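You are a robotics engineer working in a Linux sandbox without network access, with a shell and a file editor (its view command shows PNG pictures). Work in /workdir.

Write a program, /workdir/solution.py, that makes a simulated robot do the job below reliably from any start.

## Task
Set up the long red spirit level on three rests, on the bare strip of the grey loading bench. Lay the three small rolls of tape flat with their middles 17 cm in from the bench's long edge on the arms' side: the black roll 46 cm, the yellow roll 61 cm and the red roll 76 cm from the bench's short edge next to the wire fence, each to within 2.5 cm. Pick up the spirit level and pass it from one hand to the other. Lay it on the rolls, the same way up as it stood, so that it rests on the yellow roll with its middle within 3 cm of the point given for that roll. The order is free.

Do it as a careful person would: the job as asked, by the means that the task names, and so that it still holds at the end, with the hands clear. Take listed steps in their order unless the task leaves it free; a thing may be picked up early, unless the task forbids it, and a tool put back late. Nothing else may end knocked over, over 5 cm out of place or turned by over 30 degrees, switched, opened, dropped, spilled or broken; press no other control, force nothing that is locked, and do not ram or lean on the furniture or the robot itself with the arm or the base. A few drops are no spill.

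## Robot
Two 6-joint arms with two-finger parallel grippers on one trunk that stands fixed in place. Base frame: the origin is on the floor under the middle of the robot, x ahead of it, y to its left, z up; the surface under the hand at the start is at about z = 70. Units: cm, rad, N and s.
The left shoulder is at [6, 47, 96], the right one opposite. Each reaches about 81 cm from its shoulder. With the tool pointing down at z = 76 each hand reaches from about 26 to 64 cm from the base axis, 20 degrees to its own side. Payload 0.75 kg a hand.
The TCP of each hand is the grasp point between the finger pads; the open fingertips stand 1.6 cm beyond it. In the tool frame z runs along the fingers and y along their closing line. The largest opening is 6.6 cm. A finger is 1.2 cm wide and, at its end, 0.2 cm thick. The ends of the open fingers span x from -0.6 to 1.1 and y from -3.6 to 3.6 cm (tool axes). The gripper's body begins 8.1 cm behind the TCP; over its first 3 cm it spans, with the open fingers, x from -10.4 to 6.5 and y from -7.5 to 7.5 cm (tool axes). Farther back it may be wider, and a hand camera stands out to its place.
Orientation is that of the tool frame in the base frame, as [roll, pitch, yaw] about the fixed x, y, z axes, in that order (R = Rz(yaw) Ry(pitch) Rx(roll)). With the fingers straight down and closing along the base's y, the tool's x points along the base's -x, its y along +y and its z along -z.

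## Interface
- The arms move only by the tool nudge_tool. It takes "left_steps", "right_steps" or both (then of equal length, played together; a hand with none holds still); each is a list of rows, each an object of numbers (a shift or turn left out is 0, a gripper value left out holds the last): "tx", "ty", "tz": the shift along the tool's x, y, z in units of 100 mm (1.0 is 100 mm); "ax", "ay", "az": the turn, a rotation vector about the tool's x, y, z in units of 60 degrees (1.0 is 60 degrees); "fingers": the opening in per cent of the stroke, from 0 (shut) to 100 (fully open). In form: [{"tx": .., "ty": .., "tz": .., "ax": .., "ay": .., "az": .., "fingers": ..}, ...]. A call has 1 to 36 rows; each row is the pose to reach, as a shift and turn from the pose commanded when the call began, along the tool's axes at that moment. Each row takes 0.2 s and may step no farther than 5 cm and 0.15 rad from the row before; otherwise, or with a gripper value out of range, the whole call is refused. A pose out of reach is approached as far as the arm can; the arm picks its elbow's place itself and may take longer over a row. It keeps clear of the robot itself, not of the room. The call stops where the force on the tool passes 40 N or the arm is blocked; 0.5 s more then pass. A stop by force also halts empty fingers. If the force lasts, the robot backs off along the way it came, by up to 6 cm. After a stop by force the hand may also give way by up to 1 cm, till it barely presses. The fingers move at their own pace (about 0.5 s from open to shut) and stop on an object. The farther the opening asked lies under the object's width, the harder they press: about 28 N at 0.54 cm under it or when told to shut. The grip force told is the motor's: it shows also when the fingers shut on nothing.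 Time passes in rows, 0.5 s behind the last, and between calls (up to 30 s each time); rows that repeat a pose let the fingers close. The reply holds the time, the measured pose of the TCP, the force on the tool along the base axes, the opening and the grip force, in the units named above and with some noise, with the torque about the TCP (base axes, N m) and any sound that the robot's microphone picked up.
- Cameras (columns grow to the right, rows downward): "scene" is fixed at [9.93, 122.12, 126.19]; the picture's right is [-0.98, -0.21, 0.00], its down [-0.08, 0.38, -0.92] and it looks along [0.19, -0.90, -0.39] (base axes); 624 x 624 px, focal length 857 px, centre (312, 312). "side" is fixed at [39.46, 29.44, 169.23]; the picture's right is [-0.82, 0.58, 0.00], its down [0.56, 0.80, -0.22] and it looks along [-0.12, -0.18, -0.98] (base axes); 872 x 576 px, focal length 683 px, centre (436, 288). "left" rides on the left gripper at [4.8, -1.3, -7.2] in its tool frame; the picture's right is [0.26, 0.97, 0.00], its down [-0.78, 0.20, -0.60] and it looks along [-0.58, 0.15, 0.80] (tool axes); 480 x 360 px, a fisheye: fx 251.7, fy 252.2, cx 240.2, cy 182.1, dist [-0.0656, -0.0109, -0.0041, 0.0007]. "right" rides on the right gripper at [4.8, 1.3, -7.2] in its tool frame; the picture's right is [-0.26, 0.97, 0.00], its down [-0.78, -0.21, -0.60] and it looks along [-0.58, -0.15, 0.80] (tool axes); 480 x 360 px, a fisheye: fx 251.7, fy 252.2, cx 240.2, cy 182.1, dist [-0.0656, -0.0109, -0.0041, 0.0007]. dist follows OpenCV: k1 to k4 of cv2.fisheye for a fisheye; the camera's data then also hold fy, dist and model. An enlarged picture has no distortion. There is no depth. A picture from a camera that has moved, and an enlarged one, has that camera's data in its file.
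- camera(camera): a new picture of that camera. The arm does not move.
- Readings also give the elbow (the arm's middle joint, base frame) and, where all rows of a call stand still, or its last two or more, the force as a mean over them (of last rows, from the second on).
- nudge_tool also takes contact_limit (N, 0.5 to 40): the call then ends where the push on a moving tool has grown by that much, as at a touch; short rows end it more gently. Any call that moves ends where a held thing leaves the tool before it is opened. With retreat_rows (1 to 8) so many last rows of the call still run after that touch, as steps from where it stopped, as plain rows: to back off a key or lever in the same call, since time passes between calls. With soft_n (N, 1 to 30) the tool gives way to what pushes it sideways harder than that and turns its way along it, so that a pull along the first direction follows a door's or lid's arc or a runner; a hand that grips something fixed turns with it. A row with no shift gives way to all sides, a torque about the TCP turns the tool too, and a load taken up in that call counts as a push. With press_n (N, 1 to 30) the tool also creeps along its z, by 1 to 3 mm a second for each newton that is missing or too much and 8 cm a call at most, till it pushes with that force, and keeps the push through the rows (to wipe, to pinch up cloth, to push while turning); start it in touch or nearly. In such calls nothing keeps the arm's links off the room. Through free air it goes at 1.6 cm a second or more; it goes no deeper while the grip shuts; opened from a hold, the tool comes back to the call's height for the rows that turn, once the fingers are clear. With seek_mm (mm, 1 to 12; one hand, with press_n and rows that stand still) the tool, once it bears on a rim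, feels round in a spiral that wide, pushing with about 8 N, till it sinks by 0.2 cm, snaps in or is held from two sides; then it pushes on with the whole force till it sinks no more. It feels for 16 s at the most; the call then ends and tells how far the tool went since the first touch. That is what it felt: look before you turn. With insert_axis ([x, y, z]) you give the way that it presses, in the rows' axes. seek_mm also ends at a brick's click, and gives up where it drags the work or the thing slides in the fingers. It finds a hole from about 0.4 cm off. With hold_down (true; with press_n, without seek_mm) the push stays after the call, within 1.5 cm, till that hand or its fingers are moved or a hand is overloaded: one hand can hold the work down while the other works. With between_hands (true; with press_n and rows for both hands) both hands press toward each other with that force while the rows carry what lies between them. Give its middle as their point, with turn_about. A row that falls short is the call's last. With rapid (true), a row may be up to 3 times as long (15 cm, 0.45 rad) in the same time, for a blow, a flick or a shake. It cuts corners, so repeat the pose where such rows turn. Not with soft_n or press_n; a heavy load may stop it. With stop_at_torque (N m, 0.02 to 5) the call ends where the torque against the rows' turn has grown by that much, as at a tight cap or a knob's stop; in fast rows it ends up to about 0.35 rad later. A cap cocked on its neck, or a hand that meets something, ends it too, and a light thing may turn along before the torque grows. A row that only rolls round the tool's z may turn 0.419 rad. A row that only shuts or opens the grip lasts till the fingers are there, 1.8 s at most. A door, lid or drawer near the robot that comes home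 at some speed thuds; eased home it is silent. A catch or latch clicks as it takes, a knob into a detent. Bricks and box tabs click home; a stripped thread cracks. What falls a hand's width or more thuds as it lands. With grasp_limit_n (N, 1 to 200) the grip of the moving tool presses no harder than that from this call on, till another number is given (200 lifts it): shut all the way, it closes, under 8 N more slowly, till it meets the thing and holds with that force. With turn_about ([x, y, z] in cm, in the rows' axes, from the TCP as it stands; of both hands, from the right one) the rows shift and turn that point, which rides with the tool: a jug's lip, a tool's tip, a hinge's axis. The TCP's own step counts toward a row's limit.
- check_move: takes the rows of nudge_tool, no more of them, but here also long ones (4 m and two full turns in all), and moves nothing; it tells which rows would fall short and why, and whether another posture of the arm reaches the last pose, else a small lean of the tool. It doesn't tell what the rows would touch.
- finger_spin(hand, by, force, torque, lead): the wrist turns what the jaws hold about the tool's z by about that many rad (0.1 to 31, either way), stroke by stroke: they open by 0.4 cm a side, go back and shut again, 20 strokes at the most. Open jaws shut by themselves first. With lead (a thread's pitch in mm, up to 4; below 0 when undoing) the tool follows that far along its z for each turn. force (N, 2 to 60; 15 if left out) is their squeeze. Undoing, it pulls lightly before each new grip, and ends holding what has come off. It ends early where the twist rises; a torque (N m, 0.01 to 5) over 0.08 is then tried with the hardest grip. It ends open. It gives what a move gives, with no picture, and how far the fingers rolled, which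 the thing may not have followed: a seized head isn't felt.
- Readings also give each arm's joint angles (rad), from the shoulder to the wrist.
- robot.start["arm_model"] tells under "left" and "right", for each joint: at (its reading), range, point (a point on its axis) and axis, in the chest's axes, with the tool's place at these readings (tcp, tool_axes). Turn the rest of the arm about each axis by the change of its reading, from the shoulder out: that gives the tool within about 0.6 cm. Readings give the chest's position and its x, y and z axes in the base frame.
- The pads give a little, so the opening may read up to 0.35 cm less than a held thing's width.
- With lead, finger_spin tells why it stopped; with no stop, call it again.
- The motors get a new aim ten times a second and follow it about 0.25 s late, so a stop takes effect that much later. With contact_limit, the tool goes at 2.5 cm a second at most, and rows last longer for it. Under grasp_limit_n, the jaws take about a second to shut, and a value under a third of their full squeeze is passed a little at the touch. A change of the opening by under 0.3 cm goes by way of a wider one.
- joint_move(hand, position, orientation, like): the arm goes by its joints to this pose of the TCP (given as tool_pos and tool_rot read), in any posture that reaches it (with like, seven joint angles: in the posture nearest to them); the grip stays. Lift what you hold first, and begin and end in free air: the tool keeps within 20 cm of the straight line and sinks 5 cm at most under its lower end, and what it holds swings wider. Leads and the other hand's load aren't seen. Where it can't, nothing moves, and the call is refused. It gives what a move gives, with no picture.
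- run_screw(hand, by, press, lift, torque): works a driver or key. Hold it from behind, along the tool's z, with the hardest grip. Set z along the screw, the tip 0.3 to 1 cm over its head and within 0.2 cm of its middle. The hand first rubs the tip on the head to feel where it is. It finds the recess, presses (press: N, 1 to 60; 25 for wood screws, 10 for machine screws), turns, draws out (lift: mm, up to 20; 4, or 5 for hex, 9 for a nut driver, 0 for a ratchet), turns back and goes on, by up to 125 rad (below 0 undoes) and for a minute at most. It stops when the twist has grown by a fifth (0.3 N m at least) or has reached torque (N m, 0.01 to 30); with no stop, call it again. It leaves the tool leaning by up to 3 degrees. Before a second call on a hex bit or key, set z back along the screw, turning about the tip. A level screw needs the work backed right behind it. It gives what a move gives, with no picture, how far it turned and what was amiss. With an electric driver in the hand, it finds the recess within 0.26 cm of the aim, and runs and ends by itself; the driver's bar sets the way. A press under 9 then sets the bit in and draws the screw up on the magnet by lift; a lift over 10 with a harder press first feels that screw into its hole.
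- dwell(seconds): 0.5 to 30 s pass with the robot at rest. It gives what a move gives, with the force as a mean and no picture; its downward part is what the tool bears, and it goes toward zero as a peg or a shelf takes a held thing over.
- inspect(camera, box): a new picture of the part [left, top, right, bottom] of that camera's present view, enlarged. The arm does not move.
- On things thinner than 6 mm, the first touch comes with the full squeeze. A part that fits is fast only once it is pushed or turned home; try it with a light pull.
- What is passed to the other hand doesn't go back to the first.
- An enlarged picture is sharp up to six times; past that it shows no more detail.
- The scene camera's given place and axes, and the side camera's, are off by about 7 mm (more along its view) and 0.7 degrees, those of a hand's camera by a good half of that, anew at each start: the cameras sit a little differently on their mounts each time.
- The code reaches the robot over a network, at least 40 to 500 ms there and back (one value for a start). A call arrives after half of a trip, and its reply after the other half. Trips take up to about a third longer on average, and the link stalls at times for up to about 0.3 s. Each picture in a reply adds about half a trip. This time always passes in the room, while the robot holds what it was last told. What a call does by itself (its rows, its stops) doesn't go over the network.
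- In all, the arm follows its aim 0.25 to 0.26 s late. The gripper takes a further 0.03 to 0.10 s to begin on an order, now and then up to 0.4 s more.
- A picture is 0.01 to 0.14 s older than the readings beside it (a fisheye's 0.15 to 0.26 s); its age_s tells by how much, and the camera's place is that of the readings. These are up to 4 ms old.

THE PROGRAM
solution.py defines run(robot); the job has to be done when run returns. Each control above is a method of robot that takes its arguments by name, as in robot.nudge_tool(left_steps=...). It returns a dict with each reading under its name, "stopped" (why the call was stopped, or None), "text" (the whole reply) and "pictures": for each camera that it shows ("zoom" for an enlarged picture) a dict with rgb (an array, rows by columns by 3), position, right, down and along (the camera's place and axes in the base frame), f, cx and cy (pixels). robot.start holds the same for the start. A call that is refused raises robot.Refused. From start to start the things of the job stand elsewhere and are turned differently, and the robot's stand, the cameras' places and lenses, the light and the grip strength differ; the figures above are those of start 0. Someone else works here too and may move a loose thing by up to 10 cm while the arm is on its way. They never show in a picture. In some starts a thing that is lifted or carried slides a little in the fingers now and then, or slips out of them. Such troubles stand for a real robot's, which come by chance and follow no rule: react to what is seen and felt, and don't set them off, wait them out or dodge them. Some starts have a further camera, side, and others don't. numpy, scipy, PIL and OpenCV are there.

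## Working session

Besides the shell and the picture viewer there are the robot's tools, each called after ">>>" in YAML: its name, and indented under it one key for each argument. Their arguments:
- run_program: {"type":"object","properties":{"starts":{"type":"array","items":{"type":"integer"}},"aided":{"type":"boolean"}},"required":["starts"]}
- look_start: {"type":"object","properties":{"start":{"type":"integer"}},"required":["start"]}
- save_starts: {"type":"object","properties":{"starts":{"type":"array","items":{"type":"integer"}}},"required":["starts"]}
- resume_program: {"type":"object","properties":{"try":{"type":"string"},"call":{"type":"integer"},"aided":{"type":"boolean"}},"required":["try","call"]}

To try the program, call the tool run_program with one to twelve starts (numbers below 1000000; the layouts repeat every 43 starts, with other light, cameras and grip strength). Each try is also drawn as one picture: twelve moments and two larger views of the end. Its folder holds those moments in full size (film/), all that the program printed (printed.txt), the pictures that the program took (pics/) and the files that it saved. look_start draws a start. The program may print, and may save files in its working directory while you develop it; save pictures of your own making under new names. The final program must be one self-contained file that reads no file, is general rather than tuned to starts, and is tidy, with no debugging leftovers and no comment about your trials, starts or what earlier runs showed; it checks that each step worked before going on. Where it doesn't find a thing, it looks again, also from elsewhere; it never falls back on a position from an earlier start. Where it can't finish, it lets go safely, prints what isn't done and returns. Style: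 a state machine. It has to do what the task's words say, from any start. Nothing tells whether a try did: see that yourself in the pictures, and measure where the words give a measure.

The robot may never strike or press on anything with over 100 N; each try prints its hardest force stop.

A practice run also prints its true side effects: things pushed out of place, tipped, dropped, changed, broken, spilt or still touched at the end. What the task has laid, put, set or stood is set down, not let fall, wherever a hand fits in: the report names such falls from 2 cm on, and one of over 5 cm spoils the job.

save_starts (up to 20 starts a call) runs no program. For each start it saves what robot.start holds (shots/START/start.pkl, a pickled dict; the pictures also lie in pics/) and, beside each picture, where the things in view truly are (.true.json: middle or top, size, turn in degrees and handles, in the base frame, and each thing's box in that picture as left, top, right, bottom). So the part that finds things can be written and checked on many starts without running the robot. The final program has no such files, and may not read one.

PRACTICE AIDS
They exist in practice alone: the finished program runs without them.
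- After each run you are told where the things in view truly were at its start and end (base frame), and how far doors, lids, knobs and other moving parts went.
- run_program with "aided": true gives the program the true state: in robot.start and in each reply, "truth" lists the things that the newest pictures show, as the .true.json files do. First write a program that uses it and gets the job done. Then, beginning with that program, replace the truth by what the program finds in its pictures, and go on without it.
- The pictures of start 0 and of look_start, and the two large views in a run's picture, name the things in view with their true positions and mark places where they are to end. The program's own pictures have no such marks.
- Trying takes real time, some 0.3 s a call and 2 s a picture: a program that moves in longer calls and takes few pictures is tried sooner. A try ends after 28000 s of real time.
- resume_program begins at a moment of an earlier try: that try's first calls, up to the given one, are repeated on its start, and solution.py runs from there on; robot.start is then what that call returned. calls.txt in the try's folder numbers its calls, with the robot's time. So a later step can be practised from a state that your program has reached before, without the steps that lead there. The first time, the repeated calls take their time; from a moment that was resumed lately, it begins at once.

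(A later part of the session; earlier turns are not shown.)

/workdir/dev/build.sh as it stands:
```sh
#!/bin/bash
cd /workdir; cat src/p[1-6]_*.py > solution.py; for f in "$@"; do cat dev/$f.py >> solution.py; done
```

```bash
cd /workdir && dev/build.sh rec trace && rm -rf src_v8 && cp -r src src_v8 && cat dev/score.py | head -40; python3 -c "
ls=[21,1,3,4,5,7,9,10,12,14,15,16,17,18,19,20,22,23,27,29,30,31,32,33,34,35,36,37,38,39,40,41,21,25,26,24]
s=[43*(1000+41*i)+l for i,l in enumerate(ls)]
print(s[:12],s[12:24],s[24:],sep='\n')"
```

```text
# checks the true end state of aided runs from their logs
import sys,pickle,json,glob,numpy as np
L=json.load(open('/workdir/dev/layouts.json'))
for d in sorted(sum((glob.glob(f'/workdir/runs/{p}_start*') for p in sys.argv[1:]),[])):
    s=int(d.split('start')[1]); l=L[s%43]; x=l['xc']+2.5; yc=l['yc']
    log=pickle.load(open(d+'/log.pkl','rb')); tr=[r['truth'] for n,k,r in log if r.get('truth')]
    T=[t for t in tr[-1] if t['name']=='insulating tape']; lv=[t for t in tr[-1] if t['name']=='spirit level']
    e=[round(float(np.hypot(t['centre'][0]-x,t['centre'][1]-yc-dy)),1) for t,dy in zip(T,(15,-15,0))]
    n=open(d+'/notes.txt').read()
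    print(s,s%43,'rolls',e,'level',[(round(float(np.hypot(t['centre'][0]-x,t['centre'][1]-yc)),1),t['centre'][2],t['tilt']) for t in lv],'stops',n.count('STOPPED'),'troubles',n.count('TROUBLE'),'picks',n.count('CHOOSE -> PICK'),'finds',n.count('CHOOSE -> FIND'))
[43021, 44764, 46529, 48293, 50057, 51822, 53587, 55351, 57116, 58881, 60645, 62409]
[64173, 65937, 67701, 69465, 71230, 72994, 74761, 76526, 78290, 80054, 81818, 83582]
[85346, 87110, 88874, 90638, 92402, 94166, 95930, 97694, 99437, 101204, 102968, 104729]
```

>>> run_program:
  starts: [43021,44764,46529,48293,50057,51822,53587,55351,57116,58881,60645,62409]
  aided: true

```text
start 43021: the program ran to its end; ended at 262 s after 146 calls; force stops 0; side effects: none; picture: runs/030_start43021/film.png
truly, at the start (base frame, cm): insulating tape middle [56.1, 37.0, 70.9], turned -91.0 degrees; loading bench bare strip top [49.5, 5.0, 70.0], turned 90.0 degrees; insulating tape middle [48.9, -19.8, 70.9], turned -92.0 degrees; insulating tape middle [45.3, -8.5, 70.9], turned -111.0 degrees; spirit level middle [38.7, 0.7, 72.6], turned 90.0 degrees; microfibre cloth middle [49.8, 51.8, 70.3], its own corners [[40.5, 61.6, 70.3], [39.9, 43.0, 70.3], [58.5, 42.3, 70.3], [59.1, 60.9, 70.3]], 100% lying open; battery cell middle [78.2, 23.7, 84.7], turned 90.0 degrees; battery cell middle [78.3, -13.6, 84.7], turned 90.0 degrees; battery cell middle [78.3, 36.2, 84.7], turned 90.0 degrees; battery cell middle [78.3, -1.2, 84.7], turned 90.0 degrees; battery cell middle [78.2, 11.3, 84.7], turned 90.0 degrees; battery cell middle [78.3, -26.2, 84.7], turned 90.0 degrees; battery cell middle [78.3, 48.6, 84.7], turned 90.0 degrees
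truly, at the end (base frame, cm): insulating tape middle [52.4, 20.0, 70.9], turned -93.0 degrees; loading bench bare strip top [49.5, 5.0, 70.0], turned 90.0 degrees; insulating tape middle [52.4, -9.6, 70.9], turned -71.0 degrees; insulating tape middle [52.2, 5.2, 70.9], turned -131.0 degrees; spirit level middle [52.4, 4.9, 74.5], turned 90.0 degrees; microfibre cloth middle [49.8, 51.8, 70.3], its own corners [[40.5, 61.6, 70.3], [39.9, 43.0, 70.3], [58.5, 42.3, 70.3], [59.1, 60.9, 70.3]], 100% lying open
Done: the level rests on the three rolls.

start 44764: the program ran to its end; ended at 253 s after 133 calls; force stops 0; side effects: none; picture: runs/030_start44764/film.png
truly, at the start (base frame, cm): insulating tape middle [37.8, 34.6, 70.9], turned -35.0 degrees; loading bench bare strip top [39.5, 0.0, 70.0], turned 90.0 degrees; insulating tape middle [38.1, -12.9, 70.9], turned 81.0 degrees; insulating tape middle [38.5, -0.2, 70.9], turned 94.0 degrees; spirit level middle [27.0, -4.3, 72.6], turned 90.0 degrees; battery cell middle [68.3, -18.6, 84.7], turned 90.0 degrees; battery cell middle [68.3, -6.2, 84.7], turned 90.0 degrees; battery cell middle [68.3, -31.2, 84.7], turned 90.0 degrees; battery cell middle [68.2, 6.3, 84.7], turned 90.0 degrees; battery cell middle [68.2, 18.7, 84.7], turned 90.0 degrees; battery cell middle [68.3, -43.6, 84.7], turned 90.0 degrees; battery cell middle [68.3, 31.2, 84.7], turned 90.0 degrees
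truly, at the end (base frame, cm): insulating tape middle [42.4, 14.9, 70.9], turned -55.0 degrees; loading bench bare strip top [39.5, 0.0, 70.0], turned 90.0 degrees; insulating tape middle [42.4, -14.7, 70.9], turned 80.0 degrees; insulating tape middle [42.3, 0.0, 70.9], turned 97.0 degrees; spirit level middle [42.4, -0.2, 74.5], turned 90.0 degrees; microfibre cloth middle [39.8, 46.7, 70.3], its own corners [[30.5, 56.5, 70.3], [29.9, 38.0, 70.3], [48.5, 37.3, 70.3], [49.1, 55.8, 70.3]], 100% lying open; battery cell middle [68.3, 43.6, 84.7], turned 90.0 degrees; battery cell middle [68.3, -43.6, 84.7], turned 90.0 degrees; battery cell middle [68.3, 31.2, 84.7], turned 90.0 degrees; battery cell middle [68.3, -31.2, 84.7], turned 90.0 degrees
Done: the level rests on the three rolls.

start 46529: the program ran to its end; ended at 257 s after 126 calls; force stops 0; side effects: none; picture: runs/030_start46529/film.png
truly, at the start (base frame, cm): insulating tape middle [43.3, 27.5, 70.9], turned 159.0 degrees; loading bench bare strip top [44.5, 5.0, 70.0], turned 90.0 degrees; insulating tape middle [40.2, -27.7, 70.9], turned 105.0 degrees; insulating tape middle [41.0, 2.3, 70.9], turned -73.0 degrees; spirit level middle [31.2, 18.8, 72.6], turned 90.0 degrees; battery cell middle [73.2, 23.8, 84.7], turned 90.0 degrees; battery cell middle [73.2, 11.3, 84.7], turned 90.0 degrees; battery cell middle [73.3, 36.2, 84.7], turned 90.0 degrees; battery cell middle [73.3, -1.2, 84.7], turned 90.0 degrees; microfibre cloth middle [44.7, 51.8, 70.3], its own corners [[35.5, 61.6, 70.3], [34.9, 43.0, 70.3], [53.5, 42.4, 70.3], [54.1, 60.9, 70.3]], 100% lying open
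truly, at the end (base frame, cm): insulating tape middle [47.3, 19.8, 70.9], turned 158.0 degrees; loading bench bare strip top [44.5, 5.0, 70.0], turned 90.0 degrees; insulating tape middle [47.2, -10.1, 70.9], turned 130.0 degrees; insulating tape middle [47.4, 4.6, 70.9], turned -53.0 degrees; spirit level middle [47.4, 5.1, 74.5], turned 90.0 degrees; microfibre cloth middle [44.7, 51.8, 70.3], its own corners [[35.5, 61.6, 70.3], [34.9, 43.0, 70.3], [53.5, 42.4, 70.3], [54.1, 60.9, 70.3]], 100% lying open; battery cell middle [73.3, 36.2, 84.7], turned 90.0 degrees; battery cell middle [73.3, -38.5, 84.7], turned 90.0 degrees; battery cell middle [73.3, 48.6, 84.7], turned 90.0 degrees
Done: the level rests on the three rolls.

start 48293: the program ran to its end; ended at 231 s after 130 calls; force stops 0; side effects: none; picture: runs/030_start48293/film.png
truly, at the start (base frame, cm): insulating tape middle [51.4, 42.5, 70.9], turned 134.0 degrees; loading bench bare strip top [44.5, 5.0, 70.0], turned 90.0 degrees; insulating tape middle [48.0, -12.5, 70.9], turned 148.0 degrees; insulating tape middle [42.1, 0.3, 70.9], turned 177.0 degrees; spirit level middle [35.1, -4.6, 72.6], turned 90.0 degrees; battery cell middle [73.3, -13.6, 84.7], turned 90.0 degrees; battery cell middle [73.3, -1.2, 84.7], turned 90.0 degrees; battery cell middle [73.3, -26.2, 84.7], turned 90.0 degrees; battery cell middle [73.2, 23.7, 84.7], turned 90.0 degrees; battery cell middle [73.2, 11.3, 84.7], turned 90.0 degrees; microfibre cloth middle [44.8, 51.7, 70.5], its own corners [[35.5, 61.5, 70.3], [35.0, 42.9, 70.3], [53.1, 42.6, 72.6], [54.1, 60.8, 70.3]], 100% lying open; battery cell middle [73.3, 36.2, 84.7], turned 90.0 degrees; battery cell middle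 [73.3, -38.6, 84.7], turned 90.0 degrees
truly, at the end (base frame, cm): insulating tape middle [47.4, 19.9, 70.9], turned 113.0 degrees; loading bench bare strip top [44.5, 5.0, 70.0], turned 90.0 degrees; insulating tape middle [47.6, -9.6, 70.9], turned 157.0 degrees; insulating tape middle [47.3, 4.9, 70.9], turned -171.0 degrees; spirit level middle [47.6, 4.8, 74.5], turned 90.0 degrees; microfibre cloth middle [44.8, 51.7, 70.3], its own corners [[35.5, 61.5, 70.3], [35.0, 42.9, 70.3], [53.5, 42.3, 70.3], [54.1, 60.8, 70.3]], 100% lying open; battery cell middle [73.3, -38.6, 84.7], turned 90.0 degrees
Done: the level rests on the three rolls.

start 50057: the program ran to its end; ended at 281 s after 139 calls; force stops 0; side effects: none; picture: runs/030_start50057/film.png
truly, at the start (base frame, cm): insulating tape middle [47.2, 29.3, 70.9], turned -137.0 degrees; loading bench bare strip top [49.5, 0.0, 70.0], turned 90.0 degrees; insulating tape middle [47.6, -23.8, 70.9], turned -60.0 degrees; insulating tape middle [44.3, -3.8, 70.9], turned -87.0 degrees; spirit level middle [37.5, -10.2, 72.6], turned 90.0 degrees; battery cell middle [78.3, -18.6, 84.7], turned 90.0 degrees; battery cell middle [78.3, -31.2, 84.7], turned 90.0 degrees; battery cell middle [78.3, -6.2, 84.7], turned 90.0 degrees
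truly, at the end (base frame, cm): insulating tape middle [52.3, 14.5, 70.9], turned -137.0 degrees; loading bench bare strip top [49.5, 0.0, 70.0], turned 90.0 degrees; insulating tape middle [52.1, -14.9, 70.9], turned -38.0 degrees; insulating tape middle [52.2, 0.2, 70.9], turned -128.0 degrees; spirit level middle [52.3, -0.3, 74.5], turned 90.0 degrees; microfibre cloth middle [49.8, 46.8, 70.3], its own corners [[40.5, 56.6, 70.3], [39.9, 38.0, 70.3], [58.5, 37.3, 70.3], [59.1, 55.9, 70.3]], 100% lying open
PICK: the left hand doesn't hold the thing: its fingers are 0.0 cm apart
Done: the level rests on the three rolls.

start 51822: the program ran to its end; ended at 229 s after 126 calls; force stops 0; side effects: none; picture: runs/030_start51822/film.png
truly, at the start (base frame, cm): insulating tape middle [41.3, 33.8, 70.9], turned 118.0 degrees; loading bench bare strip top [49.5, 0.0, 70.0], turned 90.0 degrees; insulating tape middle [57.8, -20.9, 70.9], turned 75.0 degrees; insulating tape middle [52.5, -11.5, 70.9], turned 150.0 degrees; spirit level middle [38.1, 2.5, 72.6], turned 90.0 degrees; battery cell middle [78.3, -18.6, 84.7], turned 90.0 degrees
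truly, at the end (base frame, cm): insulating tape middle [52.3, 14.6, 70.9], turned 88.0 degrees; loading bench bare strip top [49.5, 0.0, 70.0], turned 90.0 degrees; insulating tape middle [52.3, -14.6, 70.9], turned 74.0 degrees; insulating tape middle [52.2, 0.3, 70.9], turned 141.0 degrees; spirit level middle [52.5, 0.2, 74.5], turned 91.0 degrees; microfibre cloth middle [49.8, 46.8, 70.3], its own corners [[40.5, 56.6, 70.3], [39.9, 38.0, 70.3], [58.5, 37.3, 70.3], [59.1, 55.9, 70.3]], 100% lying open
Done: the level rests on the three rolls.

start 53587: the program ran to its end; ended at 282 s after 133 calls; force stops 0; side effects: none; picture: runs/030_start53587/film.png
truly, at the start (base frame, cm): insulating tape middle [45.3, 17.8, 70.9], turned 150.0 degrees; loading bench bare strip top [44.5, -5.0, 70.0], turned 90.0 degrees; insulating tape middle [33.4, -34.4, 70.9], turned -171.0 degrees; insulating tape middle [49.8, -23.3, 70.9], turned -127.0 degrees; spirit level middle [31.0, -4.8, 72.6], turned 90.0 degrees; battery cell middle [73.3, -36.2, 84.7], turned 90.0 degrees; battery cell middle [73.3, -23.6, 84.7], turned 90.0 degrees; battery cell middle [73.3, -48.6, 84.7], turned 90.0 degrees; battery cell middle [73.3, -11.2, 84.7], turned 90.0 degrees; battery cell middle [73.2, 1.3, 84.7], turned 90.0 degrees; battery cell middle [73.2, 13.7, 84.7], turned 90.0 degrees
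truly, at the end (base frame, cm): insulating tape middle [47.4, 9.6, 70.9], turned 160.0 degrees; loading bench bare strip top [44.5, -5.0, 70.0], turned 90.0 degrees; insulating tape middle [47.4, -19.7, 70.9], turned -153.0 degrees; insulating tape middle [47.5, -4.6, 70.9], turned -97.0 degrees; spirit level middle [47.5, -4.5, 74.5], turned 90.0 degrees; microfibre cloth middle [44.8, 41.8, 70.3], its own corners [[35.5, 51.6, 70.3], [34.9, 33.0, 70.3], [53.5, 32.3, 70.3], [54.1, 50.9, 70.3]], 100% lying open; battery cell middle [73.3, -36.2, 84.7], turned 90.0 degrees; battery cell middle [73.3, -48.6, 84.7], turned 90.0 degrees; battery cell middle [73.3, 38.6, 84.7], turned 90.0 degrees
Done: the level rests on the three rolls.

start 55351: the program ran to its end; ended at 216 s after 123 calls; force stops 0; side effects: none; picture: runs/030_start55351/film.png
truly, at the start (base frame, cm): insulating tape middle [43.1, 21.0, 70.9], turned 14.0 degrees; loading bench bare strip top [49.5, 0.0, 70.0], turned 90.0 degrees; insulating tape middle [42.8, -21.7, 70.9], turned 75.0 degrees; insulating tape middle [50.6, -11.9, 70.9], turned -65.0 degrees; spirit level middle [36.5, 2.9, 72.6], turned 90.0 degrees; battery cell middle [78.2, 18.8, 84.7], turned 90.0 degrees; battery cell middle [78.2, 6.3, 84.7], turned 90.0 degrees; microfibre cloth middle [49.8, 46.8, 70.3], its own corners [[40.5, 56.6, 70.3], [39.9, 38.0, 70.3], [58.5, 37.4, 70.3], [59.1, 55.9, 70.3]], 100% lying open; battery cell middle [78.3, 31.2, 84.7], turned 90.0 degrees
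truly, at the end (base frame, cm): insulating tape middle [52.0, 14.8, 70.9], turned 27.0 degrees; loading bench bare strip top [49.5, 0.0, 70.0], turned 90.0 degrees; insulating tape middle [52.2, -14.8, 70.9], turned 50.0 degrees; insulating tape middle [52.1, 0.1, 70.9], turned -81.0 degrees; spirit level middle [52.4, -0.4, 74.5], turned 90.0 degrees; microfibre cloth middle [49.8, 46.8, 70.3], its own corners [[40.5, 56.6, 70.3], [39.9, 38.0, 70.3], [58.5, 37.4, 70.3], [59.1, 55.9, 70.3]], 100% lying open
Done: the level rests on the three rolls.

start 57116: the program ran to its end; ended at 226 s after 127 calls; force stops 0; side effects: none; picture: runs/030_start57116/film.png
truly, at the start (base frame, cm): insulating tape middle [55.5, 23.0, 70.9], turned 12.0 degrees; loading bench bare strip top [49.5, -5.0, 70.0], turned 90.0 degrees; insulating tape middle [46.0, -38.3, 70.9], turned -130.0 degrees; insulating tape middle [47.9, -16.0, 70.9], turned 15.0 degrees; spirit level middle [40.1, -7.0, 72.6], turned 90.0 degrees; battery cell middle [78.3, -36.1, 84.7], turned 90.0 degrees; battery cell middle [78.3, -23.6, 84.7], turned 90.0 degrees; battery cell middle [78.3, -48.5, 84.7], turned 90.0 degrees; battery cell middle [78.2, 13.8, 84.7], turned 90.0 degrees; microfibre cloth middle [49.8, 41.8, 70.3], its own corners [[40.5, 51.6, 70.3], [39.9, 33.0, 70.3], [58.5, 32.4, 70.3], [59.1, 50.9, 70.3]], 100% lying open; battery cell middle [78.2, 1.3, 84.7], turned 90.0 degrees; battery cell middle [78.3, -11.2, 84.7], turned 90.0 degrees; battery cell middle [78.3, 26.2, 84.7], turned 90.0 degrees
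truly, at the end (base frame, cm): insulating tape middle [52.2, 9.9, 70.9], turned 13.0 degrees; loading bench bare strip top [49.5, -5.0, 70.0], turned 90.0 degrees; insulating tape middle [52.2, -19.8, 70.9], turned -105.0 degrees; insulating tape middle [52.1, -4.8, 70.9], turned -16.0 degrees; spirit level middle [52.2, -4.8, 74.5], turned 91.0 degrees; microfibre cloth middle [49.8, 41.8, 70.3], its own corners [[40.5, 51.6, 70.3], [39.9, 33.0, 70.3], [58.5, 32.4, 70.3], [59.1, 50.9, 70.3]], 100% lying open
Done: the level rests on the three rolls.

start 58881: the program ran to its end; ended at 247 s after 139 calls; force stops 0; side effects: none; picture: runs/030_start58881/film.png
truly, at the start (base frame, cm): insulating tape middle [42.6, 7.3, 70.9], turned -174.0 degrees; loading bench bare strip top [44.5, -5.0, 70.0], turned 90.0 degrees; insulating tape middle [33.3, -35.7, 70.9], turned -47.0 degrees; insulating tape middle [39.8, -7.0, 70.9], turned -164.0 degrees; spirit level middle [33.1, -6.9, 72.6], turned 90.0 degrees; battery cell middle [73.2, 1.3, 84.7], turned 90.0 degrees; battery cell middle [73.3, -23.6, 84.7], turned 90.0 degrees; battery cell middle [73.2, 13.7, 84.7], turned 90.0 degrees; battery cell middle [73.3, -11.2, 84.7], turned 90.0 degrees; battery cell middle [73.3, -36.2, 84.7], turned 90.0 degrees
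truly, at the end (base frame, cm): insulating tape middle [47.3, 9.8, 70.9], turned -166.0 degrees; loading bench bare strip top [44.5, -5.0, 70.0], turned 90.0 degrees; insulating tape middle [47.2, -19.7, 70.9], turned -37.0 degrees; insulating tape middle [47.2, -4.4, 70.9], turned 176.0 degrees; spirit level middle [47.6, -4.7, 74.5], turned 90.0 degrees; microfibre cloth middle [44.8, 41.8, 70.3], its own corners [[35.5, 51.6, 70.3], [34.9, 33.0, 70.3], [53.5, 32.3, 70.3], [54.1, 50.9, 70.3]], 100% lying open; battery cell middle [73.3, 38.6, 84.7], turned 90.0 degrees; battery cell middle [73.3, -36.2, 84.7], turned 90.0 degrees
PICK: the right hand doesn't hold the thing: its fingers are 0.0 cm apart
Done: the level rests on the three rolls.

start 60645: the program ran to its end; ended at 289 s after 143 calls; force stops 0; side effects: none; picture: runs/030_start60645/film.png
truly, at the start (base frame, cm): insulating tape middle [45.4, 24.6, 70.9], turned -166.0 degrees; loading bench bare strip top [44.5, 0.0, 70.0], turned 90.0 degrees; insulating tape middle [35.5, -21.6, 70.9], turned 169.0 degrees; insulating tape middle [40.9, -5.9, 70.9], turned -73.0 degrees; spirit level middle [33.4, 9.8, 72.6], turned 90.0 degrees; battery cell middle [73.3, -18.6, 84.7], turned 90.0 degrees; battery cell middle [73.3, -31.2, 84.7], turned 90.0 degrees; battery cell middle [73.2, 18.7, 84.7], turned 90.0 degrees; battery cell middle [73.3, -6.2, 84.7], turned 90.0 degrees; microfibre cloth middle [44.8, 46.8, 70.3], its own corners [[35.5, 56.6, 70.3], [34.9, 38.0, 70.3], [53.5, 37.3, 70.3], [54.1, 55.9, 70.3]], 100% lying open; battery cell middle [73.2, 6.3, 84.7], turned 90.0 degrees; battery cell middle [73.3, 31.2, 84.7], turned 90.0 degrees; battery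 cell middle [73.3, -43.6, 84.7], turned 90.0 degrees; battery cell middle [73.3, 43.6, 84.7], turned 90.0 degrees
truly, at the end (base frame, cm): insulating tape middle [47.1, 14.9, 70.9], turned -173.0 degrees; loading bench bare strip top [44.5, 0.0, 70.0], turned 90.0 degrees; insulating tape middle [47.4, -14.7, 70.9], turned 171.0 degrees; insulating tape middle [47.3, 0.3, 70.9], turned -100.0 degrees; spirit level middle [47.3, 0.5, 74.5], turned 90.0 degrees; microfibre cloth middle [44.8, 46.8, 70.3], its own corners [[35.5, 56.6, 70.3], [34.9, 38.0, 70.3], [53.5, 37.3, 70.3], [54.1, 55.9, 70.3]], 100% lying open; battery cell middle [73.3, 43.6, 84.7], turned 90.0 degrees; battery cell middle [73.3, -43.6, 84.7], turned 90.0 degrees; battery cell middle [73.3, 31.2, 84.7], turned 90.0 degrees
PICK: the right hand doesn't hold the thing: its fingers are 0.0 cm apart
Done: the level rests on the three rolls.

start 62409: the program ran to its end; ended at 267 s after 135 calls; force stops 0; side effects: none; picture: runs/030_start62409/film.png
truly, at the start (base frame, cm): insulating tape middle [37.6, 13.8, 70.9], turned 180.0 degrees; loading bench bare strip top [39.5, 0.0, 70.0], turned 90.0 degrees; insulating tape middle [37.7, -35.2, 70.9], turned -36.0 degrees; insulating tape middle [42.2, -13.0, 70.9], turned 93.0 degrees; spirit level middle [29.4, 3.8, 72.6], turned 90.0 degrees; battery cell middle [68.2, 6.3, 84.7], turned 90.0 degrees; battery cell middle [68.2, 18.7, 84.7], turned 90.0 degrees; battery cell middle [68.3, -18.6, 84.7], turned 90.0 degrees; battery cell middle [68.3, -6.2, 84.7], turned 90.0 degrees; battery cell middle [68.3, -31.2, 84.7], turned 90.0 degrees; battery cell middle [68.3, 31.2, 84.7], turned 90.0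 degrees; battery cell middle [68.3, -43.6, 84.7], turned 90.0 degrees; microfibre cloth middle [39.8, 46.8, 70.3], its own corners [[30.5, 56.6, 70.3], [29.9, 38.0, 70.3], [48.5, 37.3, 70.3], [49.1, 55.9, 70.3]], 100% lying open; battery cell middle [68.3, 43.6, 84.7], turned 90.0 degrees
truly, at the end (base frame, cm): insulating tape middle [42.3, 14.9, 70.9], turned -176.0 degrees; loading bench bare strip top [39.5, 0.0, 70.0], turned 90.0 degrees; insulating tape middle [42.5, -14.6, 70.9], turned -12.0 degrees; insulating tape middle [42.6, 0.3, 70.9], turned 120.0 degrees; spirit level middle [42.4, 0.2, 74.5], turned 90.0 degrees; microfibre cloth middle [39.8, 46.8, 70.3], its own corners [[30.5, 56.6, 70.3], [29.9, 38.0, 70.3], [48.5, 37.3, 70.3], [49.1, 55.9, 70.3]], 100% lying open; battery cell middle [68.3, 43.6, 84.7], turned 90.0 degrees; battery cell middle [68.3, -43.6, 84.7], turned 90.0 degrees; battery cell middle [68.3, 31.2, 84.7], turned 90.0 degrees; battery cell middle [68.3, -31.2, 84.7], turned 90.0 degrees
Done: the level rests on the three rolls.
```

```bash
cd /workdir && python3 dev/score.py 030; grep -h "PICK -> CHOOSE" runs/030_*/notes.txt | wc -l; df -h /workdir | tail -1
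```

```text
43021 21 rolls [0.4, 0.6, 0.3] level [(0.4, 74.5, 0)] stops 0 troubles 0 picks 5 finds 2
44764 1 rolls [0.4, 0.5, 0.3] level [(0.4, 74.5, 0)] stops 0 troubles 0 picks 4 finds 2
46529 3 rolls [0.4, 0.2, 0.6] level [(0.4, 74.5, 0)] stops 0 troubles 0 picks 4 finds 2
48293 4 rolls [0.4, 0.7, 0.3] level [(0.6, 74.5, 0)] stops 0 troubles 0 picks 4 finds 2
50057 5 rolls [0.6, 0.1, 0.3] level [(0.4, 74.5, 0)] stops 0 troubles 1 picks 5 finds 2
51822 7 rolls [0.5, 0.5, 0.4] level [(0.5, 74.5, 0)] stops 0 troubles 0 picks 4 finds 2
53587 9 rolls [0.6, 0.5, 0.6] level [(0.7, 74.5, 0)] stops 0 troubles 0 picks 4 finds 2
55351 10 rolls [0.2, 0.3, 0.1] level [(0.6, 74.5, 0)] stops 0 troubles 0 picks 4 finds 2
57116 12 rolls [0.2, 0.3, 0.2] level [(0.3, 74.5, 0)] stops 0 troubles 0 picks 4 finds 3
58881 14 rolls [0.4, 0.4, 0.6] level [(0.7, 74.5, 0)] stops 0 troubles 1 picks 5 finds 2
60645 15 rolls [0.1, 0.5, 0.4] level [(0.6, 74.5, 0)] stops 0 troubles 1 picks 5 finds 2
62409 16 rolls [0.3, 0.6, 0.7] level [(0.4, 74.5, 0)] stops 0 troubles 0 picks 4 finds 3
0
/dev/vda        252G  4.5G   77G   6% /
```

>>> run_program:
  starts: [64173,65937,67701,69465,71230,72994,74761,76526,78290,80054,81818,83582]
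  aided: true

```text
start 64173: the program ran to its end; ended at 242 s after 128 calls; force stops 0; side effects: none; picture: runs/031_start64173/film.png
truly, at the start (base frame, cm): insulating tape middle [46.4, 23.0, 70.9], turned -85.0 degrees; loading bench bare strip top [44.5, 0.0, 70.0], turned 90.0 degrees; insulating tape middle [41.2, -31.3, 70.9], turned 130.0 degrees; insulating tape middle [43.4, -7.9, 70.9], turned -31.0 degrees; spirit level middle [33.1, -9.1, 72.6], turned 90.0 degrees; battery cell middle [73.2, 6.3, 84.7], turned 90.0 degrees; battery cell middle [73.2, 18.7, 84.7], turned 90.0 degrees; battery cell middle [73.3, -18.6, 84.7], turned 90.0 degrees
truly, at the end (base frame, cm): insulating tape middle [47.4, 14.7, 70.9], turned -86.0 degrees; loading bench bare strip top [44.5, 0.0, 70.0], turned 90.0 degrees; insulating tape middle [47.5, -14.7, 70.9], turned 137.0 degrees; insulating tape middle [47.4, 0.2, 70.9], turned -35.0 degrees; spirit level middle [47.6, -0.3, 74.5], turned 90.0 degrees; microfibre cloth middle [44.8, 46.8, 70.3], its own corners [[35.5, 56.6, 70.3], [34.9, 38.0, 70.3], [53.5, 37.3, 70.3], [54.1, 55.9, 70.3]], 100% lying open; battery cell middle [73.3, -43.6, 84.7], turned 90.0 degrees; battery cell middle [73.3, 43.6, 84.7], turned 90.0 degrees
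Done: the level rests on the three rolls.

start 65937: the program ran to its end; ended at 241 s after 129 calls; force stops 0; side effects: none; picture: runs/031_start65937/film.png
truly, at the start (base frame, cm): insulating tape middle [42.3, 33.6, 70.9], turned 17.0 degrees; loading bench bare strip top [44.5, 0.0, 70.0], turned 90.0 degrees; insulating tape middle [45.5, -18.6, 70.9], turned 166.0 degrees; insulating tape middle [45.3, 4.2, 70.9], turned -14.0 degrees; spirit level middle [33.5, 6.7, 72.6], turned 90.0 degrees; battery cell middle [73.3, 31.2, 84.7], turned 90.0 degrees; battery cell middle [73.2, 18.8, 84.7], turned 90.0 degrees; microfibre cloth middle [44.8, 46.8, 70.3], its own corners [[35.5, 56.6, 70.3], [34.9, 38.0, 70.3], [53.5, 37.4, 70.3], [54.1, 55.9, 70.3]], 100% lying open; battery cell middle [73.3, 43.6, 84.7], turned 90.0 degrees; battery cell middle [73.3, -18.6, 84.7], turned 90.0 degrees; battery cell middle [73.2, 6.3, 84.7], turned 90.0 degrees; battery cell middle [73.3, -6.2, 84.7], turned 90.0 degrees; battery cell middle [73.3, -31.1, 84.7], turned 90.0 degrees
truly, at the end (base frame, cm): insulating tape middle [47.4, 14.8, 70.9], turned -6.0 degrees; loading bench bare strip top [44.5, 0.0, 70.0], turned 90.0 degrees; insulating tape middle [47.2, -14.6, 70.9], turned 172.0 degrees; insulating tape middle [47.4, 0.0, 70.9], turned 4.0 degrees; spirit level middle [47.2, 0.4, 74.5], turned 91.0 degrees; microfibre cloth middle [44.8, 46.8, 70.3], its own corners [[35.5, 56.6, 70.3], [34.9, 38.0, 70.3], [53.5, 37.4, 70.3], [54.1, 55.9, 70.3]], 100% lying open; battery cell middle [73.3, -43.5, 84.7], turned 90.0 degrees; battery cell middle [73.3, 43.6, 84.7], turned 90.0 degrees; battery cell middle [73.3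, -31.1, 84.7], turned 90.0 degrees
Done: the level rests on the three rolls.

start 67701: the program ran to its end; ended at 223 s after 125 calls; force stops 0; side effects: none; picture: runs/031_start67701/film.png
truly, at the start (base frame, cm): insulating tape middle [48.2, 21.7, 70.9], turned -140.0 degrees; loading bench bare strip top [39.5, 0.0, 70.0], turned 90.0 degrees; insulating tape middle [48.3, -35.8, 70.9], turned 173.0 degrees; insulating tape middle [48.3, -7.4, 70.9], turned 17.0 degrees; spirit level middle [29.5, -1.0, 72.6], turned 90.0 degrees; battery cell middle [68.3, -18.6, 84.7], turned 90.0 degrees; battery cell middle [68.3, -6.2, 84.7], turned 90.0 degrees; battery cell middle [68.3, -31.2, 84.7], turned 90.0 degrees; battery cell middle [68.2, 6.3, 84.7], turned 90.0 degrees; battery cell middle [68.2, 18.7, 84.7], turned 90.0 degrees; battery cell middle [68.3, -43.6, 84.7], turned 90.0 degrees; battery cell middle [68.3, 31.2, 84.7], turned 90.0 degrees
truly, at the end (base frame, cm): insulating tape middle [42.3, 14.8, 70.9], turned -155.0 degrees; loading bench bare strip top [39.5, 0.0, 70.0], turned 90.0 degrees; insulating tape middle [42.3, -14.7, 70.9], turned -179.0 degrees; insulating tape middle [42.1, 0.1, 70.9], turned 24.0 degrees; spirit level middle [42.4, 0.0, 74.5], turned 90.0 degrees; microfibre cloth middle [39.8, 46.8, 70.3], its own corners [[30.5, 56.6, 70.3], [29.9, 38.0, 70.3], [48.5, 37.3, 70.3], [49.1, 55.9, 70.3]], 100% lying open; battery cell middle [68.3, -43.6, 84.7], turned 90.0 degrees; battery cell middle [68.3, 43.6, 84.7], turned 90.0 degrees; battery cell middle [68.3, -31.2, 84.7], turned 90.0 degrees; battery cell middle [68.3, 31.2, 84.7], turned 90.0 degrees; battery cell middle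 [68.3, -18.6, 84.7], turned 90.0 degrees
Done: the level rests on the three rolls.

start 69465: the program ran to its end; ended at 248 s after 125 calls; force stops 0; side effects: none; picture: runs/031_start69465/film.png
truly, at the start (base frame, cm): insulating tape middle [54.6, 21.8, 70.9], turned 26.0 degrees; loading bench bare strip top [44.5, 0.0, 70.0], turned 90.0 degrees; insulating tape middle [50.0, -24.1, 70.9], turned -143.0 degrees; insulating tape middle [41.7, -0.8, 70.9], turned 97.0 degrees; spirit level middle [35.1, -5.8, 72.6], turned 90.0 degrees; battery cell middle [73.2, 6.3, 84.7], turned 90.0 degrees; battery cell middle [73.2, 18.7, 84.7], turned 90.0 degrees; battery cell middle [73.3, -18.6, 84.7], turned 90.0 degrees; battery cell middle [73.3, -6.2, 84.7], turned 90.0 degrees; battery cell middle [73.3, -31.2, 84.7], turned 90.0 degrees; battery cell middle [73.3, 31.2, 84.7], turned 90.0 degrees; microfibre cloth middle [44.8, 46.8, 70.3], its own corners [[35.5, 56.6, 70.3], [34.9, 38.0, 70.3], [53.5, 37.3, 70.3], [54.1, 55.9, 70.3]], 100% lying open; battery cell middle [73.3, -43.6, 84.7], turned 90.0 degrees
truly, at the end (base frame, cm): insulating tape middle [47.4, 14.7, 70.9], turned 11.0 degrees; loading bench bare strip top [44.5, 0.0, 70.0], turned 90.0 degrees; insulating tape middle [47.3, -14.6, 70.9], turned -131.0 degrees; insulating tape middle [47.2, 0.6, 70.9], turned 67.0 degrees; spirit level middle [47.5, -0.1, 74.5], turned 90.0 degrees; microfibre cloth middle [44.8, 46.8, 70.3], its own corners [[35.5, 56.6, 70.3], [34.9, 38.0, 70.3], [53.5, 37.3, 70.3], [54.1, 55.9, 70.3]], 100% lying open; battery cell middle [73.3, -43.6, 84.7], turned 90.0 degrees; battery cell middle [73.3, 43.6, 84.7],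 turned 90.0 degrees; battery cell middle [73.3, -31.2, 84.7], turned 90.0 degrees
Done: the level rests on the three rolls.

start 71230: the program ran to its end; ended at 236 s after 126 calls; force stops 0; side effects: none; picture: runs/031_start71230/film.png
truly, at the start (base frame, cm): insulating tape middle [35.5, 28.9, 70.9], turned -133.0 degrees; loading bench bare strip top [44.5, 5.0, 70.0], turned 90.0 degrees; insulating tape middle [51.8, -16.8, 70.9], turned 107.0 degrees; insulating tape middle [40.0, 3.2, 70.9], turned -9.0 degrees; spirit level middle [33.8, -5.8, 72.6], turned 90.0 degrees; battery cell middle [73.2, 23.8, 84.7], turned 90.0 degrees; battery cell middle [73.3, 36.2, 84.7], turned 90.0 degrees; battery cell middle [73.2, 11.3, 84.7], turned 90.0 degrees; microfibre cloth middle [44.7, 51.8, 70.3], its own corners [[35.5, 61.6, 70.3], [34.9, 43.0, 70.3], [53.5, 42.4, 70.3], [54.1, 60.9, 70.3]], 100% lying open; battery cell middle [73.3, 48.6, 84.7], turned 90.0 degrees; battery cell middle [73.3, -1.2, 84.7], turned 90.0 degrees; battery cell middle [73.3, -13.6, 84.7], turned 90.0 degrees
truly, at the end (base frame, cm): insulating tape middle [47.4, 19.9, 70.9], turned -131.0 degrees; loading bench bare strip top [44.5, 5.0, 70.0], turned 90.0 degrees; insulating tape middle [47.2, -9.7, 70.9], turned 119.0 degrees; insulating tape middle [47.2, 4.8, 70.9], turned 21.0 degrees; spirit level middle [47.4, 5.0, 74.5], turned 90.0 degrees; microfibre cloth middle [44.7, 51.8, 70.3], its own corners [[35.5, 61.6, 70.3], [34.9, 43.0, 70.3], [53.5, 42.4, 70.3], [54.1, 60.9, 70.3]], 100% lying open; battery cell middle [73.3, 36.2, 84.7], turned 90.0 degrees; battery cell middle [73.3, -38.5, 84.7], turned 90.0 degrees;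 battery cell middle [73.3, 48.6, 84.7], turned 90.0 degrees
Done: the level rests on the three rolls.

start 72994: the program ran to its end; ended at 258 s after 135 calls; force stops 0; side effects: none; picture: runs/031_start72994/film.png
truly, at the start (base frame, cm): insulating tape middle [51.8, 20.9, 70.9], turned 72.0 degrees; loading bench bare strip top [44.5, 5.0, 70.0], turned 90.0 degrees; insulating tape middle [43.4, -25.7, 70.9], turned -14.0 degrees; insulating tape middle [43.3, -11.9, 70.9], turned 35.0 degrees; spirit level middle [35.8, 7.5, 72.6], turned 90.0 degrees; battery cell middle [73.3, -13.6, 84.7], turned 90.0 degrees; battery cell middle [73.2, 23.7, 84.7], turned 90.0 degrees; battery cell middle [73.3, -26.2, 84.7], turned 90.0 degrees; battery cell middle [73.2, 11.3, 84.7], turned 90.0 degrees; battery cell middle [73.3, -1.2, 84.7], turned 90.0 degrees; battery cell middle [73.3, 36.2, 84.7], turned 90.0 degrees; microfibre cloth middle [44.8, 51.8, 70.3], its own corners [[35.5, 61.6, 70.3], [34.9, 43.0, 70.3], [53.5, 42.3, 70.3], [54.1, 60.9, 70.3]], 100% lying open; battery cell middle [73.3, -38.6, 84.7], turned 90.0 degrees; battery cell middle [73.3, 48.6, 84.7], turned 90.0 degrees
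truly, at the end (base frame, cm): insulating tape middle [47.4, 19.7, 70.9], turned 52.0 degrees; loading bench bare strip top [44.5, 5.0, 70.0], turned 90.0 degrees; insulating tape middle [47.2, -9.7, 70.9], turned 14.0 degrees; insulating tape middle [47.0, 5.2, 70.9], turned 5.0 degrees; spirit level middle [47.6, 4.8, 74.5], turned 90.0 degrees; microfibre cloth middle [44.8, 51.8, 70.3], its own corners [[35.5, 61.6, 70.3], [34.9, 43.0, 70.3], [53.5, 42.3, 70.3], [54.1, 60.9, 70.3]], 100% lying open; battery cell middle [73.3, -38.6, 84.7], turned 90.0 degrees; battery cell middle [73.3, 36.2, 84.7], turned 90.0 degrees; battery cell middle [73.3, 48.6, 84.7], turned 90.0 degrees
PICK: the left hand doesn't hold the thing: its fingers are 0.0 cm apart
Done: the level rests on the three rolls.

start 74761: the program ran to its end; ended at 235 s after 127 calls; force stops 0; side effects: none; picture: runs/031_start74761/film.png
truly, at the start (base frame, cm): insulating tape middle [34.9, 28.9, 70.9], turned 95.0 degrees; loading bench bare strip top [39.5, 5.0, 70.0], turned 90.0 degrees; insulating tape middle [35.0, -14.9, 70.9], turned 108.0 degrees; insulating tape middle [36.6, -1.4, 70.9], turned 167.0 degrees; spirit level middle [27.8, 9.0, 72.6], turned 90.0 degrees; battery cell middle [68.2, 23.7, 84.7], turned 90.0 degrees; battery cell middle [68.2, 11.3, 84.7], turned 90.0 degrees; battery cell middle [68.3, -13.6, 84.7], turned 90.0 degrees; battery cell middle [68.3, -1.2, 84.7], turned 90.0 degrees; battery cell middle [68.3, 36.2, 84.7], turned 90.0 degrees; battery cell middle [68.3, -26.2, 84.7], turned 90.0 degrees; microfibre cloth middle [39.8, 51.8, 70.3], its own corners [[30.5, 61.6, 70.3], [29.9, 43.0, 70.3], [48.5, 42.3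, 70.3], [49.1, 60.9, 70.3]], 100% lying open
truly, at the end (base frame, cm): insulating tape middle [42.3, 19.8, 70.9], turned 95.0 degrees; loading bench bare strip top [39.5, 5.0, 70.0], turned 90.0 degrees; insulating tape middle [42.0, -9.9, 70.9], turned 110.0 degrees; insulating tape middle [42.2, 4.8, 70.9], turned 166.0 degrees; spirit level middle [42.6, 5.0, 74.5], turned 90.0 degrees; microfibre cloth middle [39.8, 51.8, 70.3], its own corners [[30.5, 61.6, 70.3], [29.9, 43.0, 70.3], [48.5, 42.3, 70.3], [49.1, 60.9, 70.3]], 100% lying open; battery cell middle [68.3, -38.6, 84.7], turned 90.0 degrees; battery cell middle [68.3, 36.2, 84.7], turned 90.0 degrees; battery cell middle [68.3, 48.6, 84.7], turned 90.0 degrees; battery cell middle [68.3, -26.2, 84.7], turned 90.0 degrees; battery cell middle [68.2, 23.7, 84.7], turned 90.0 degrees
Done: the level rests on the three rolls.

start 76526: the program ran to its end; ended at 249 s after 125 calls; force stops 0; side effects: none; picture: runs/031_start76526/film.png
truly, at the start (base frame, cm): insulating tape middle [47.0, 26.1, 70.9], turned -110.0 degrees; loading bench bare strip top [39.5, 5.0, 70.0], turned 90.0 degrees; insulating tape middle [48.8, -30.8, 70.9], turned 94.0 degrees; insulating tape middle [44.0, -10.0, 70.9], turned 30.0 degrees; spirit level middle [28.1, 12.6, 72.6], turned 90.0 degrees; battery cell middle [68.2, 23.7, 84.7], turned 90.0 degrees; battery cell middle [68.2, 11.3, 84.7], turned 90.0 degrees; battery cell middle [68.3, 36.2, 84.7], turned 90.0 degrees; battery cell middle [68.3, -1.2, 84.7], turned 90.0 degrees; battery cell middle [68.3, -13.6, 84.7], turned 90.0 degrees; microfibre cloth middle [39.8, 51.8, 70.3], its own corners [[30.5, 61.6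, 70.3], [29.9, 43.0, 70.3], [48.5, 42.3, 70.3], [49.1, 60.9, 70.3]], 100% lying open; battery cell middle [68.3, -26.2, 84.7], turned 90.0 degrees; battery cell middle [68.3, 48.6, 84.7], turned 90.0 degrees
truly, at the end (base frame, cm): insulating tape middle [42.3, 19.9, 70.9], turned -123.0 degrees; loading bench bare strip top [39.5, 5.0, 70.0], turned 90.0 degrees; insulating tape middle [42.3, -9.8, 70.9], turned 122.0 degrees; insulating tape middle [42.1, 5.1, 70.9], turned 54.0 degrees; spirit level middle [42.4, 5.2, 74.5], turned 90.0 degrees; microfibre cloth middle [39.8, 51.8, 70.3], its own corners [[30.5, 61.6, 70.3], [29.9, 43.0, 70.3], [48.5, 42.3, 70.3], [49.1, 60.9, 70.3]], 100% lying open; battery cell middle [68.3, -38.6, 84.7], turned 90.0 degrees; battery cell middle [68.3, 36.2, 84.7], turned 90.0 degrees; battery cell middle [68.3, 48.6, 84.7], turned 90.0 degrees; battery cell middle [68.3, -26.2, 84.7], turned 90.0 degrees; battery cell middle [68.2, 23.7, 84.7], turned 90.0 degrees
Done: the level rests on the three rolls.

start 78290: the program ran to its end; ended at 237 s after 133 calls; force stops 0; side effects: none; picture: runs/031_start78290/film.png
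truly, at the start (base frame, cm): insulating tape middle [54.0, 31.8, 70.9], turned 96.0 degrees; loading bench bare strip top [49.5, -5.0, 70.0], turned 90.0 degrees; insulating tape middle [54.6, -30.8, 70.9], turned 1.0 degrees; insulating tape middle [52.9, -12.3, 70.9], turned -62.0 degrees; spirit level middle [37.1, -0.6, 72.6], turned 90.0 degrees; battery cell middle [78.3, -23.6, 84.7], turned 90.0 degrees; microfibre cloth middle [49.8, 41.8, 70.5], its own corners [[40.5, 51.5, 70.3], [40.0, 32.9, 70.3], [58.1, 32.5, 72.2], [59.1, 50.7, 70.3]], 100% lying open; battery cell middle [78.3, -11.2, 84.7], turned 90.0 degrees
truly, at the end (base frame, cm): insulating tape middle [52.5, 9.6, 70.9], turned 57.0 degrees; loading bench bare strip top [49.5, -5.0, 70.0], turned 90.0 degrees; insulating tape middle [52.1, -20.1, 70.9], turned 13.0 degrees; insulating tape middle [52.1, -5.2, 70.9], turned -45.0 degrees; spirit level middle [52.2, -4.8, 74.5], turned 90.0 degrees; microfibre cloth middle [49.8, 41.7, 70.3], its own corners [[40.5, 51.5, 70.3], [40.0, 33.0, 70.3], [58.5, 32.3, 70.3], [59.1, 50.8, 70.3]], 100% lying open
Done: the level rests on the three rolls.

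start 80054: the program ran to its end; ended at 270 s after 129 calls; force stops 0; side effects: none; picture: runs/031_start80054/film.png
truly, at the start (base frame, cm): insulating tape middle [56.4, 25.3, 70.9], turned -174.0 degrees; loading bench bare strip top [49.5, -5.0, 70.0], turned 90.0 degrees; insulating tape middle [45.1, -36.6, 70.9], turned -162.0 degrees; insulating tape middle [52.6, -12.1, 70.9], turned -113.0 degrees; spirit level middle [38.2, -8.4, 72.6], turned 90.0 degrees; microfibre cloth middle [49.8, 41.8, 70.3], its own corners [[40.5, 51.6, 70.3], [39.9, 33.0, 70.3], [58.5, 32.4, 70.3], [59.1, 50.9, 70.3]], 100% lying open; battery cell middle [78.2, 13.8, 84.7], turned 90.0 degrees; battery cell middle [78.2, 1.3, 84.7], turned 90.0 degrees; battery cell middle [78.3, 26.2, 84.7], turned 90.0 degrees
truly, at the end (base frame, cm): insulating tape middle [52.5, 9.6, 70.9], turned -174.0 degrees; loading bench bare strip top [49.5, -5.0, 70.0], turned 90.0 degrees; insulating tape middle [52.3, -19.6, 70.9], turned -151.0 degrees; insulating tape middle [52.3, -4.3, 70.9], turned -96.0 degrees; spirit level middle [52.3, -4.8, 74.5], turned 90.0 degrees; microfibre cloth middle [49.8, 41.8, 70.3], its own corners [[40.5, 51.6, 70.3], [39.9, 33.0, 70.3], [58.5, 32.4, 70.3], [59.1, 50.9, 70.3]], 100% lying open
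Done: the level rests on the three rolls.

start 81818: the program ran to its end; ended at 266 s after 142 calls; force stops 0; side effects: none; picture: runs/031_start81818/film.png
truly, at the start (base frame, cm): insulating tape middle [52.1, 22.9, 70.9], turned -45.0 degrees; loading bench bare strip top [44.5, 0.0, 70.0], turned 90.0 degrees; insulating tape middle [36.9, -25.6, 70.9], turned -99.0 degrees; insulating tape middle [55.0, -11.8, 70.9], turned 90.0 degrees; spirit level middle [33.4, 9.5, 72.6], turned 90.0 degrees; battery cell middle [73.2, 18.7, 84.7], turned 90.0 degrees; battery cell middle [73.3, -18.6, 84.7], turned 90.0 degrees; battery cell middle [73.2, 6.3, 84.7], turned 90.0 degrees; microfibre cloth middle [44.8, 46.8, 70.3], its own corners [[35.5, 56.6, 70.3], [34.9, 38.0, 70.3], [53.5, 37.3, 70.3], [54.1, 55.9, 70.3]], 100% lying open; battery cell middle [73.3, -6.2, 84.7], turned 90.0 degrees; battery cell middle [73.3, 31.2, 84.7], turned 90.0 degrees; battery cell middle [73.3, -31.2, 84.7], turned 90.0 degrees; battery cell middle [73.3, 43.6, 84.7], turned 90.0 degrees
truly, at the end (base frame, cm): insulating tape middle [47.4, 14.9, 70.9], turned -73.0 degrees; loading bench bare strip top [44.5, 0.0, 70.0], turned 90.0 degrees; insulating tape middle [47.4, -14.9, 70.9], turned -92.0 degrees; insulating tape middle [47.5, 0.0, 70.9], turned 116.0 degrees; spirit level middle [47.5, 0.1, 74.5], turned 90.0 degrees; microfibre cloth middle [44.8, 46.8, 70.3], its own corners [[35.5, 56.6, 70.3], [34.9, 38.0, 70.3], [53.5, 37.3, 70.3], [54.1, 55.9, 70.3]], 100% lying open; battery cell middle [73.3, 43.6, 84.7], turned 90.0 degrees; battery cell middle [73.3, -43.6, 84.7], turned 90.0 degrees; battery cell middle [73.3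, 31.2, 84.7], turned 90.0 degrees; battery cell middle [73.3, -31.2, 84.7], turned 90.0 degrees
PICK: the left hand doesn't hold the thing: its fingers are 0.0 cm apart
Done: the level rests on the three rolls.

start 83582: the program ran to its end; ended at 246 s after 130 calls; force stops 0; side effects: none; picture: runs/031_start83582/film.png
truly, at the start (base frame, cm): insulating tape middle [34.2, 33.3, 70.9], turned 62.0 degrees; loading bench bare strip top [39.5, 0.0, 70.0], turned 90.0 degrees; insulating tape middle [37.1, -32.1, 70.9], turned -11.0 degrees; insulating tape middle [38.6, -10.6, 70.9], turned 141.0 degrees; spirit level middle [27.2, 6.8, 72.6], turned 90.0 degrees; battery cell middle [68.2, 18.8, 84.7], turned 90.0 degrees; battery cell middle [68.2, 6.3, 84.7], turned 90.0 degrees; battery cell middle [68.3, 31.2, 84.7], turned 90.0 degrees; battery cell middle [68.3, -18.6, 84.7], turned 90.0 degrees; battery cell middle [68.3, -6.2, 84.7], turned 90.0 degrees; microfibre cloth middle [39.8, 46.8, 70.3], its own corners [[30.5, 56.6, 70.3], [29.9, 38.0, 70.3], [48.5, 37.4, 70.3], [49.1, 55.9, 70.3]], 100% lying open; battery cell middle [68.3, 43.6, 84.7], turned 90.0 degrees; battery cell middle [68.3, -31.1, 84.7], turned 90.0 degrees
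truly, at the end (base frame, cm): insulating tape middle [42.3, 14.7, 70.9], turned 31.0 degrees; loading bench bare strip top [39.5, 0.0, 70.0], turned 90.0 degrees; insulating tape middle [42.4, -14.7, 70.9], turned 7.0 degrees; insulating tape middle [42.5, 0.4, 70.9], turned 157.0 degrees; spirit level middle [42.4, 0.4, 74.5], turned 90.0 degrees; microfibre cloth middle [39.8, 46.8, 70.3], its own corners [[30.5, 56.6, 70.3], [29.9, 38.0, 70.3], [48.5, 37.4, 70.3], [49.1, 55.9, 70.3]], 100% lying open; battery cell middle [68.3, 43.6, 84.7], turned 90.0 degrees; battery cell middle [68.3, -43.5, 84.7], turned 90.0 degrees; battery cell middle [68.3, 31.2, 84.7], turned 90.0 degrees; battery cell middle [68.3, -31.1, 84.7], turned 90.0 degrees
Done: the level rests on the three rolls.
```

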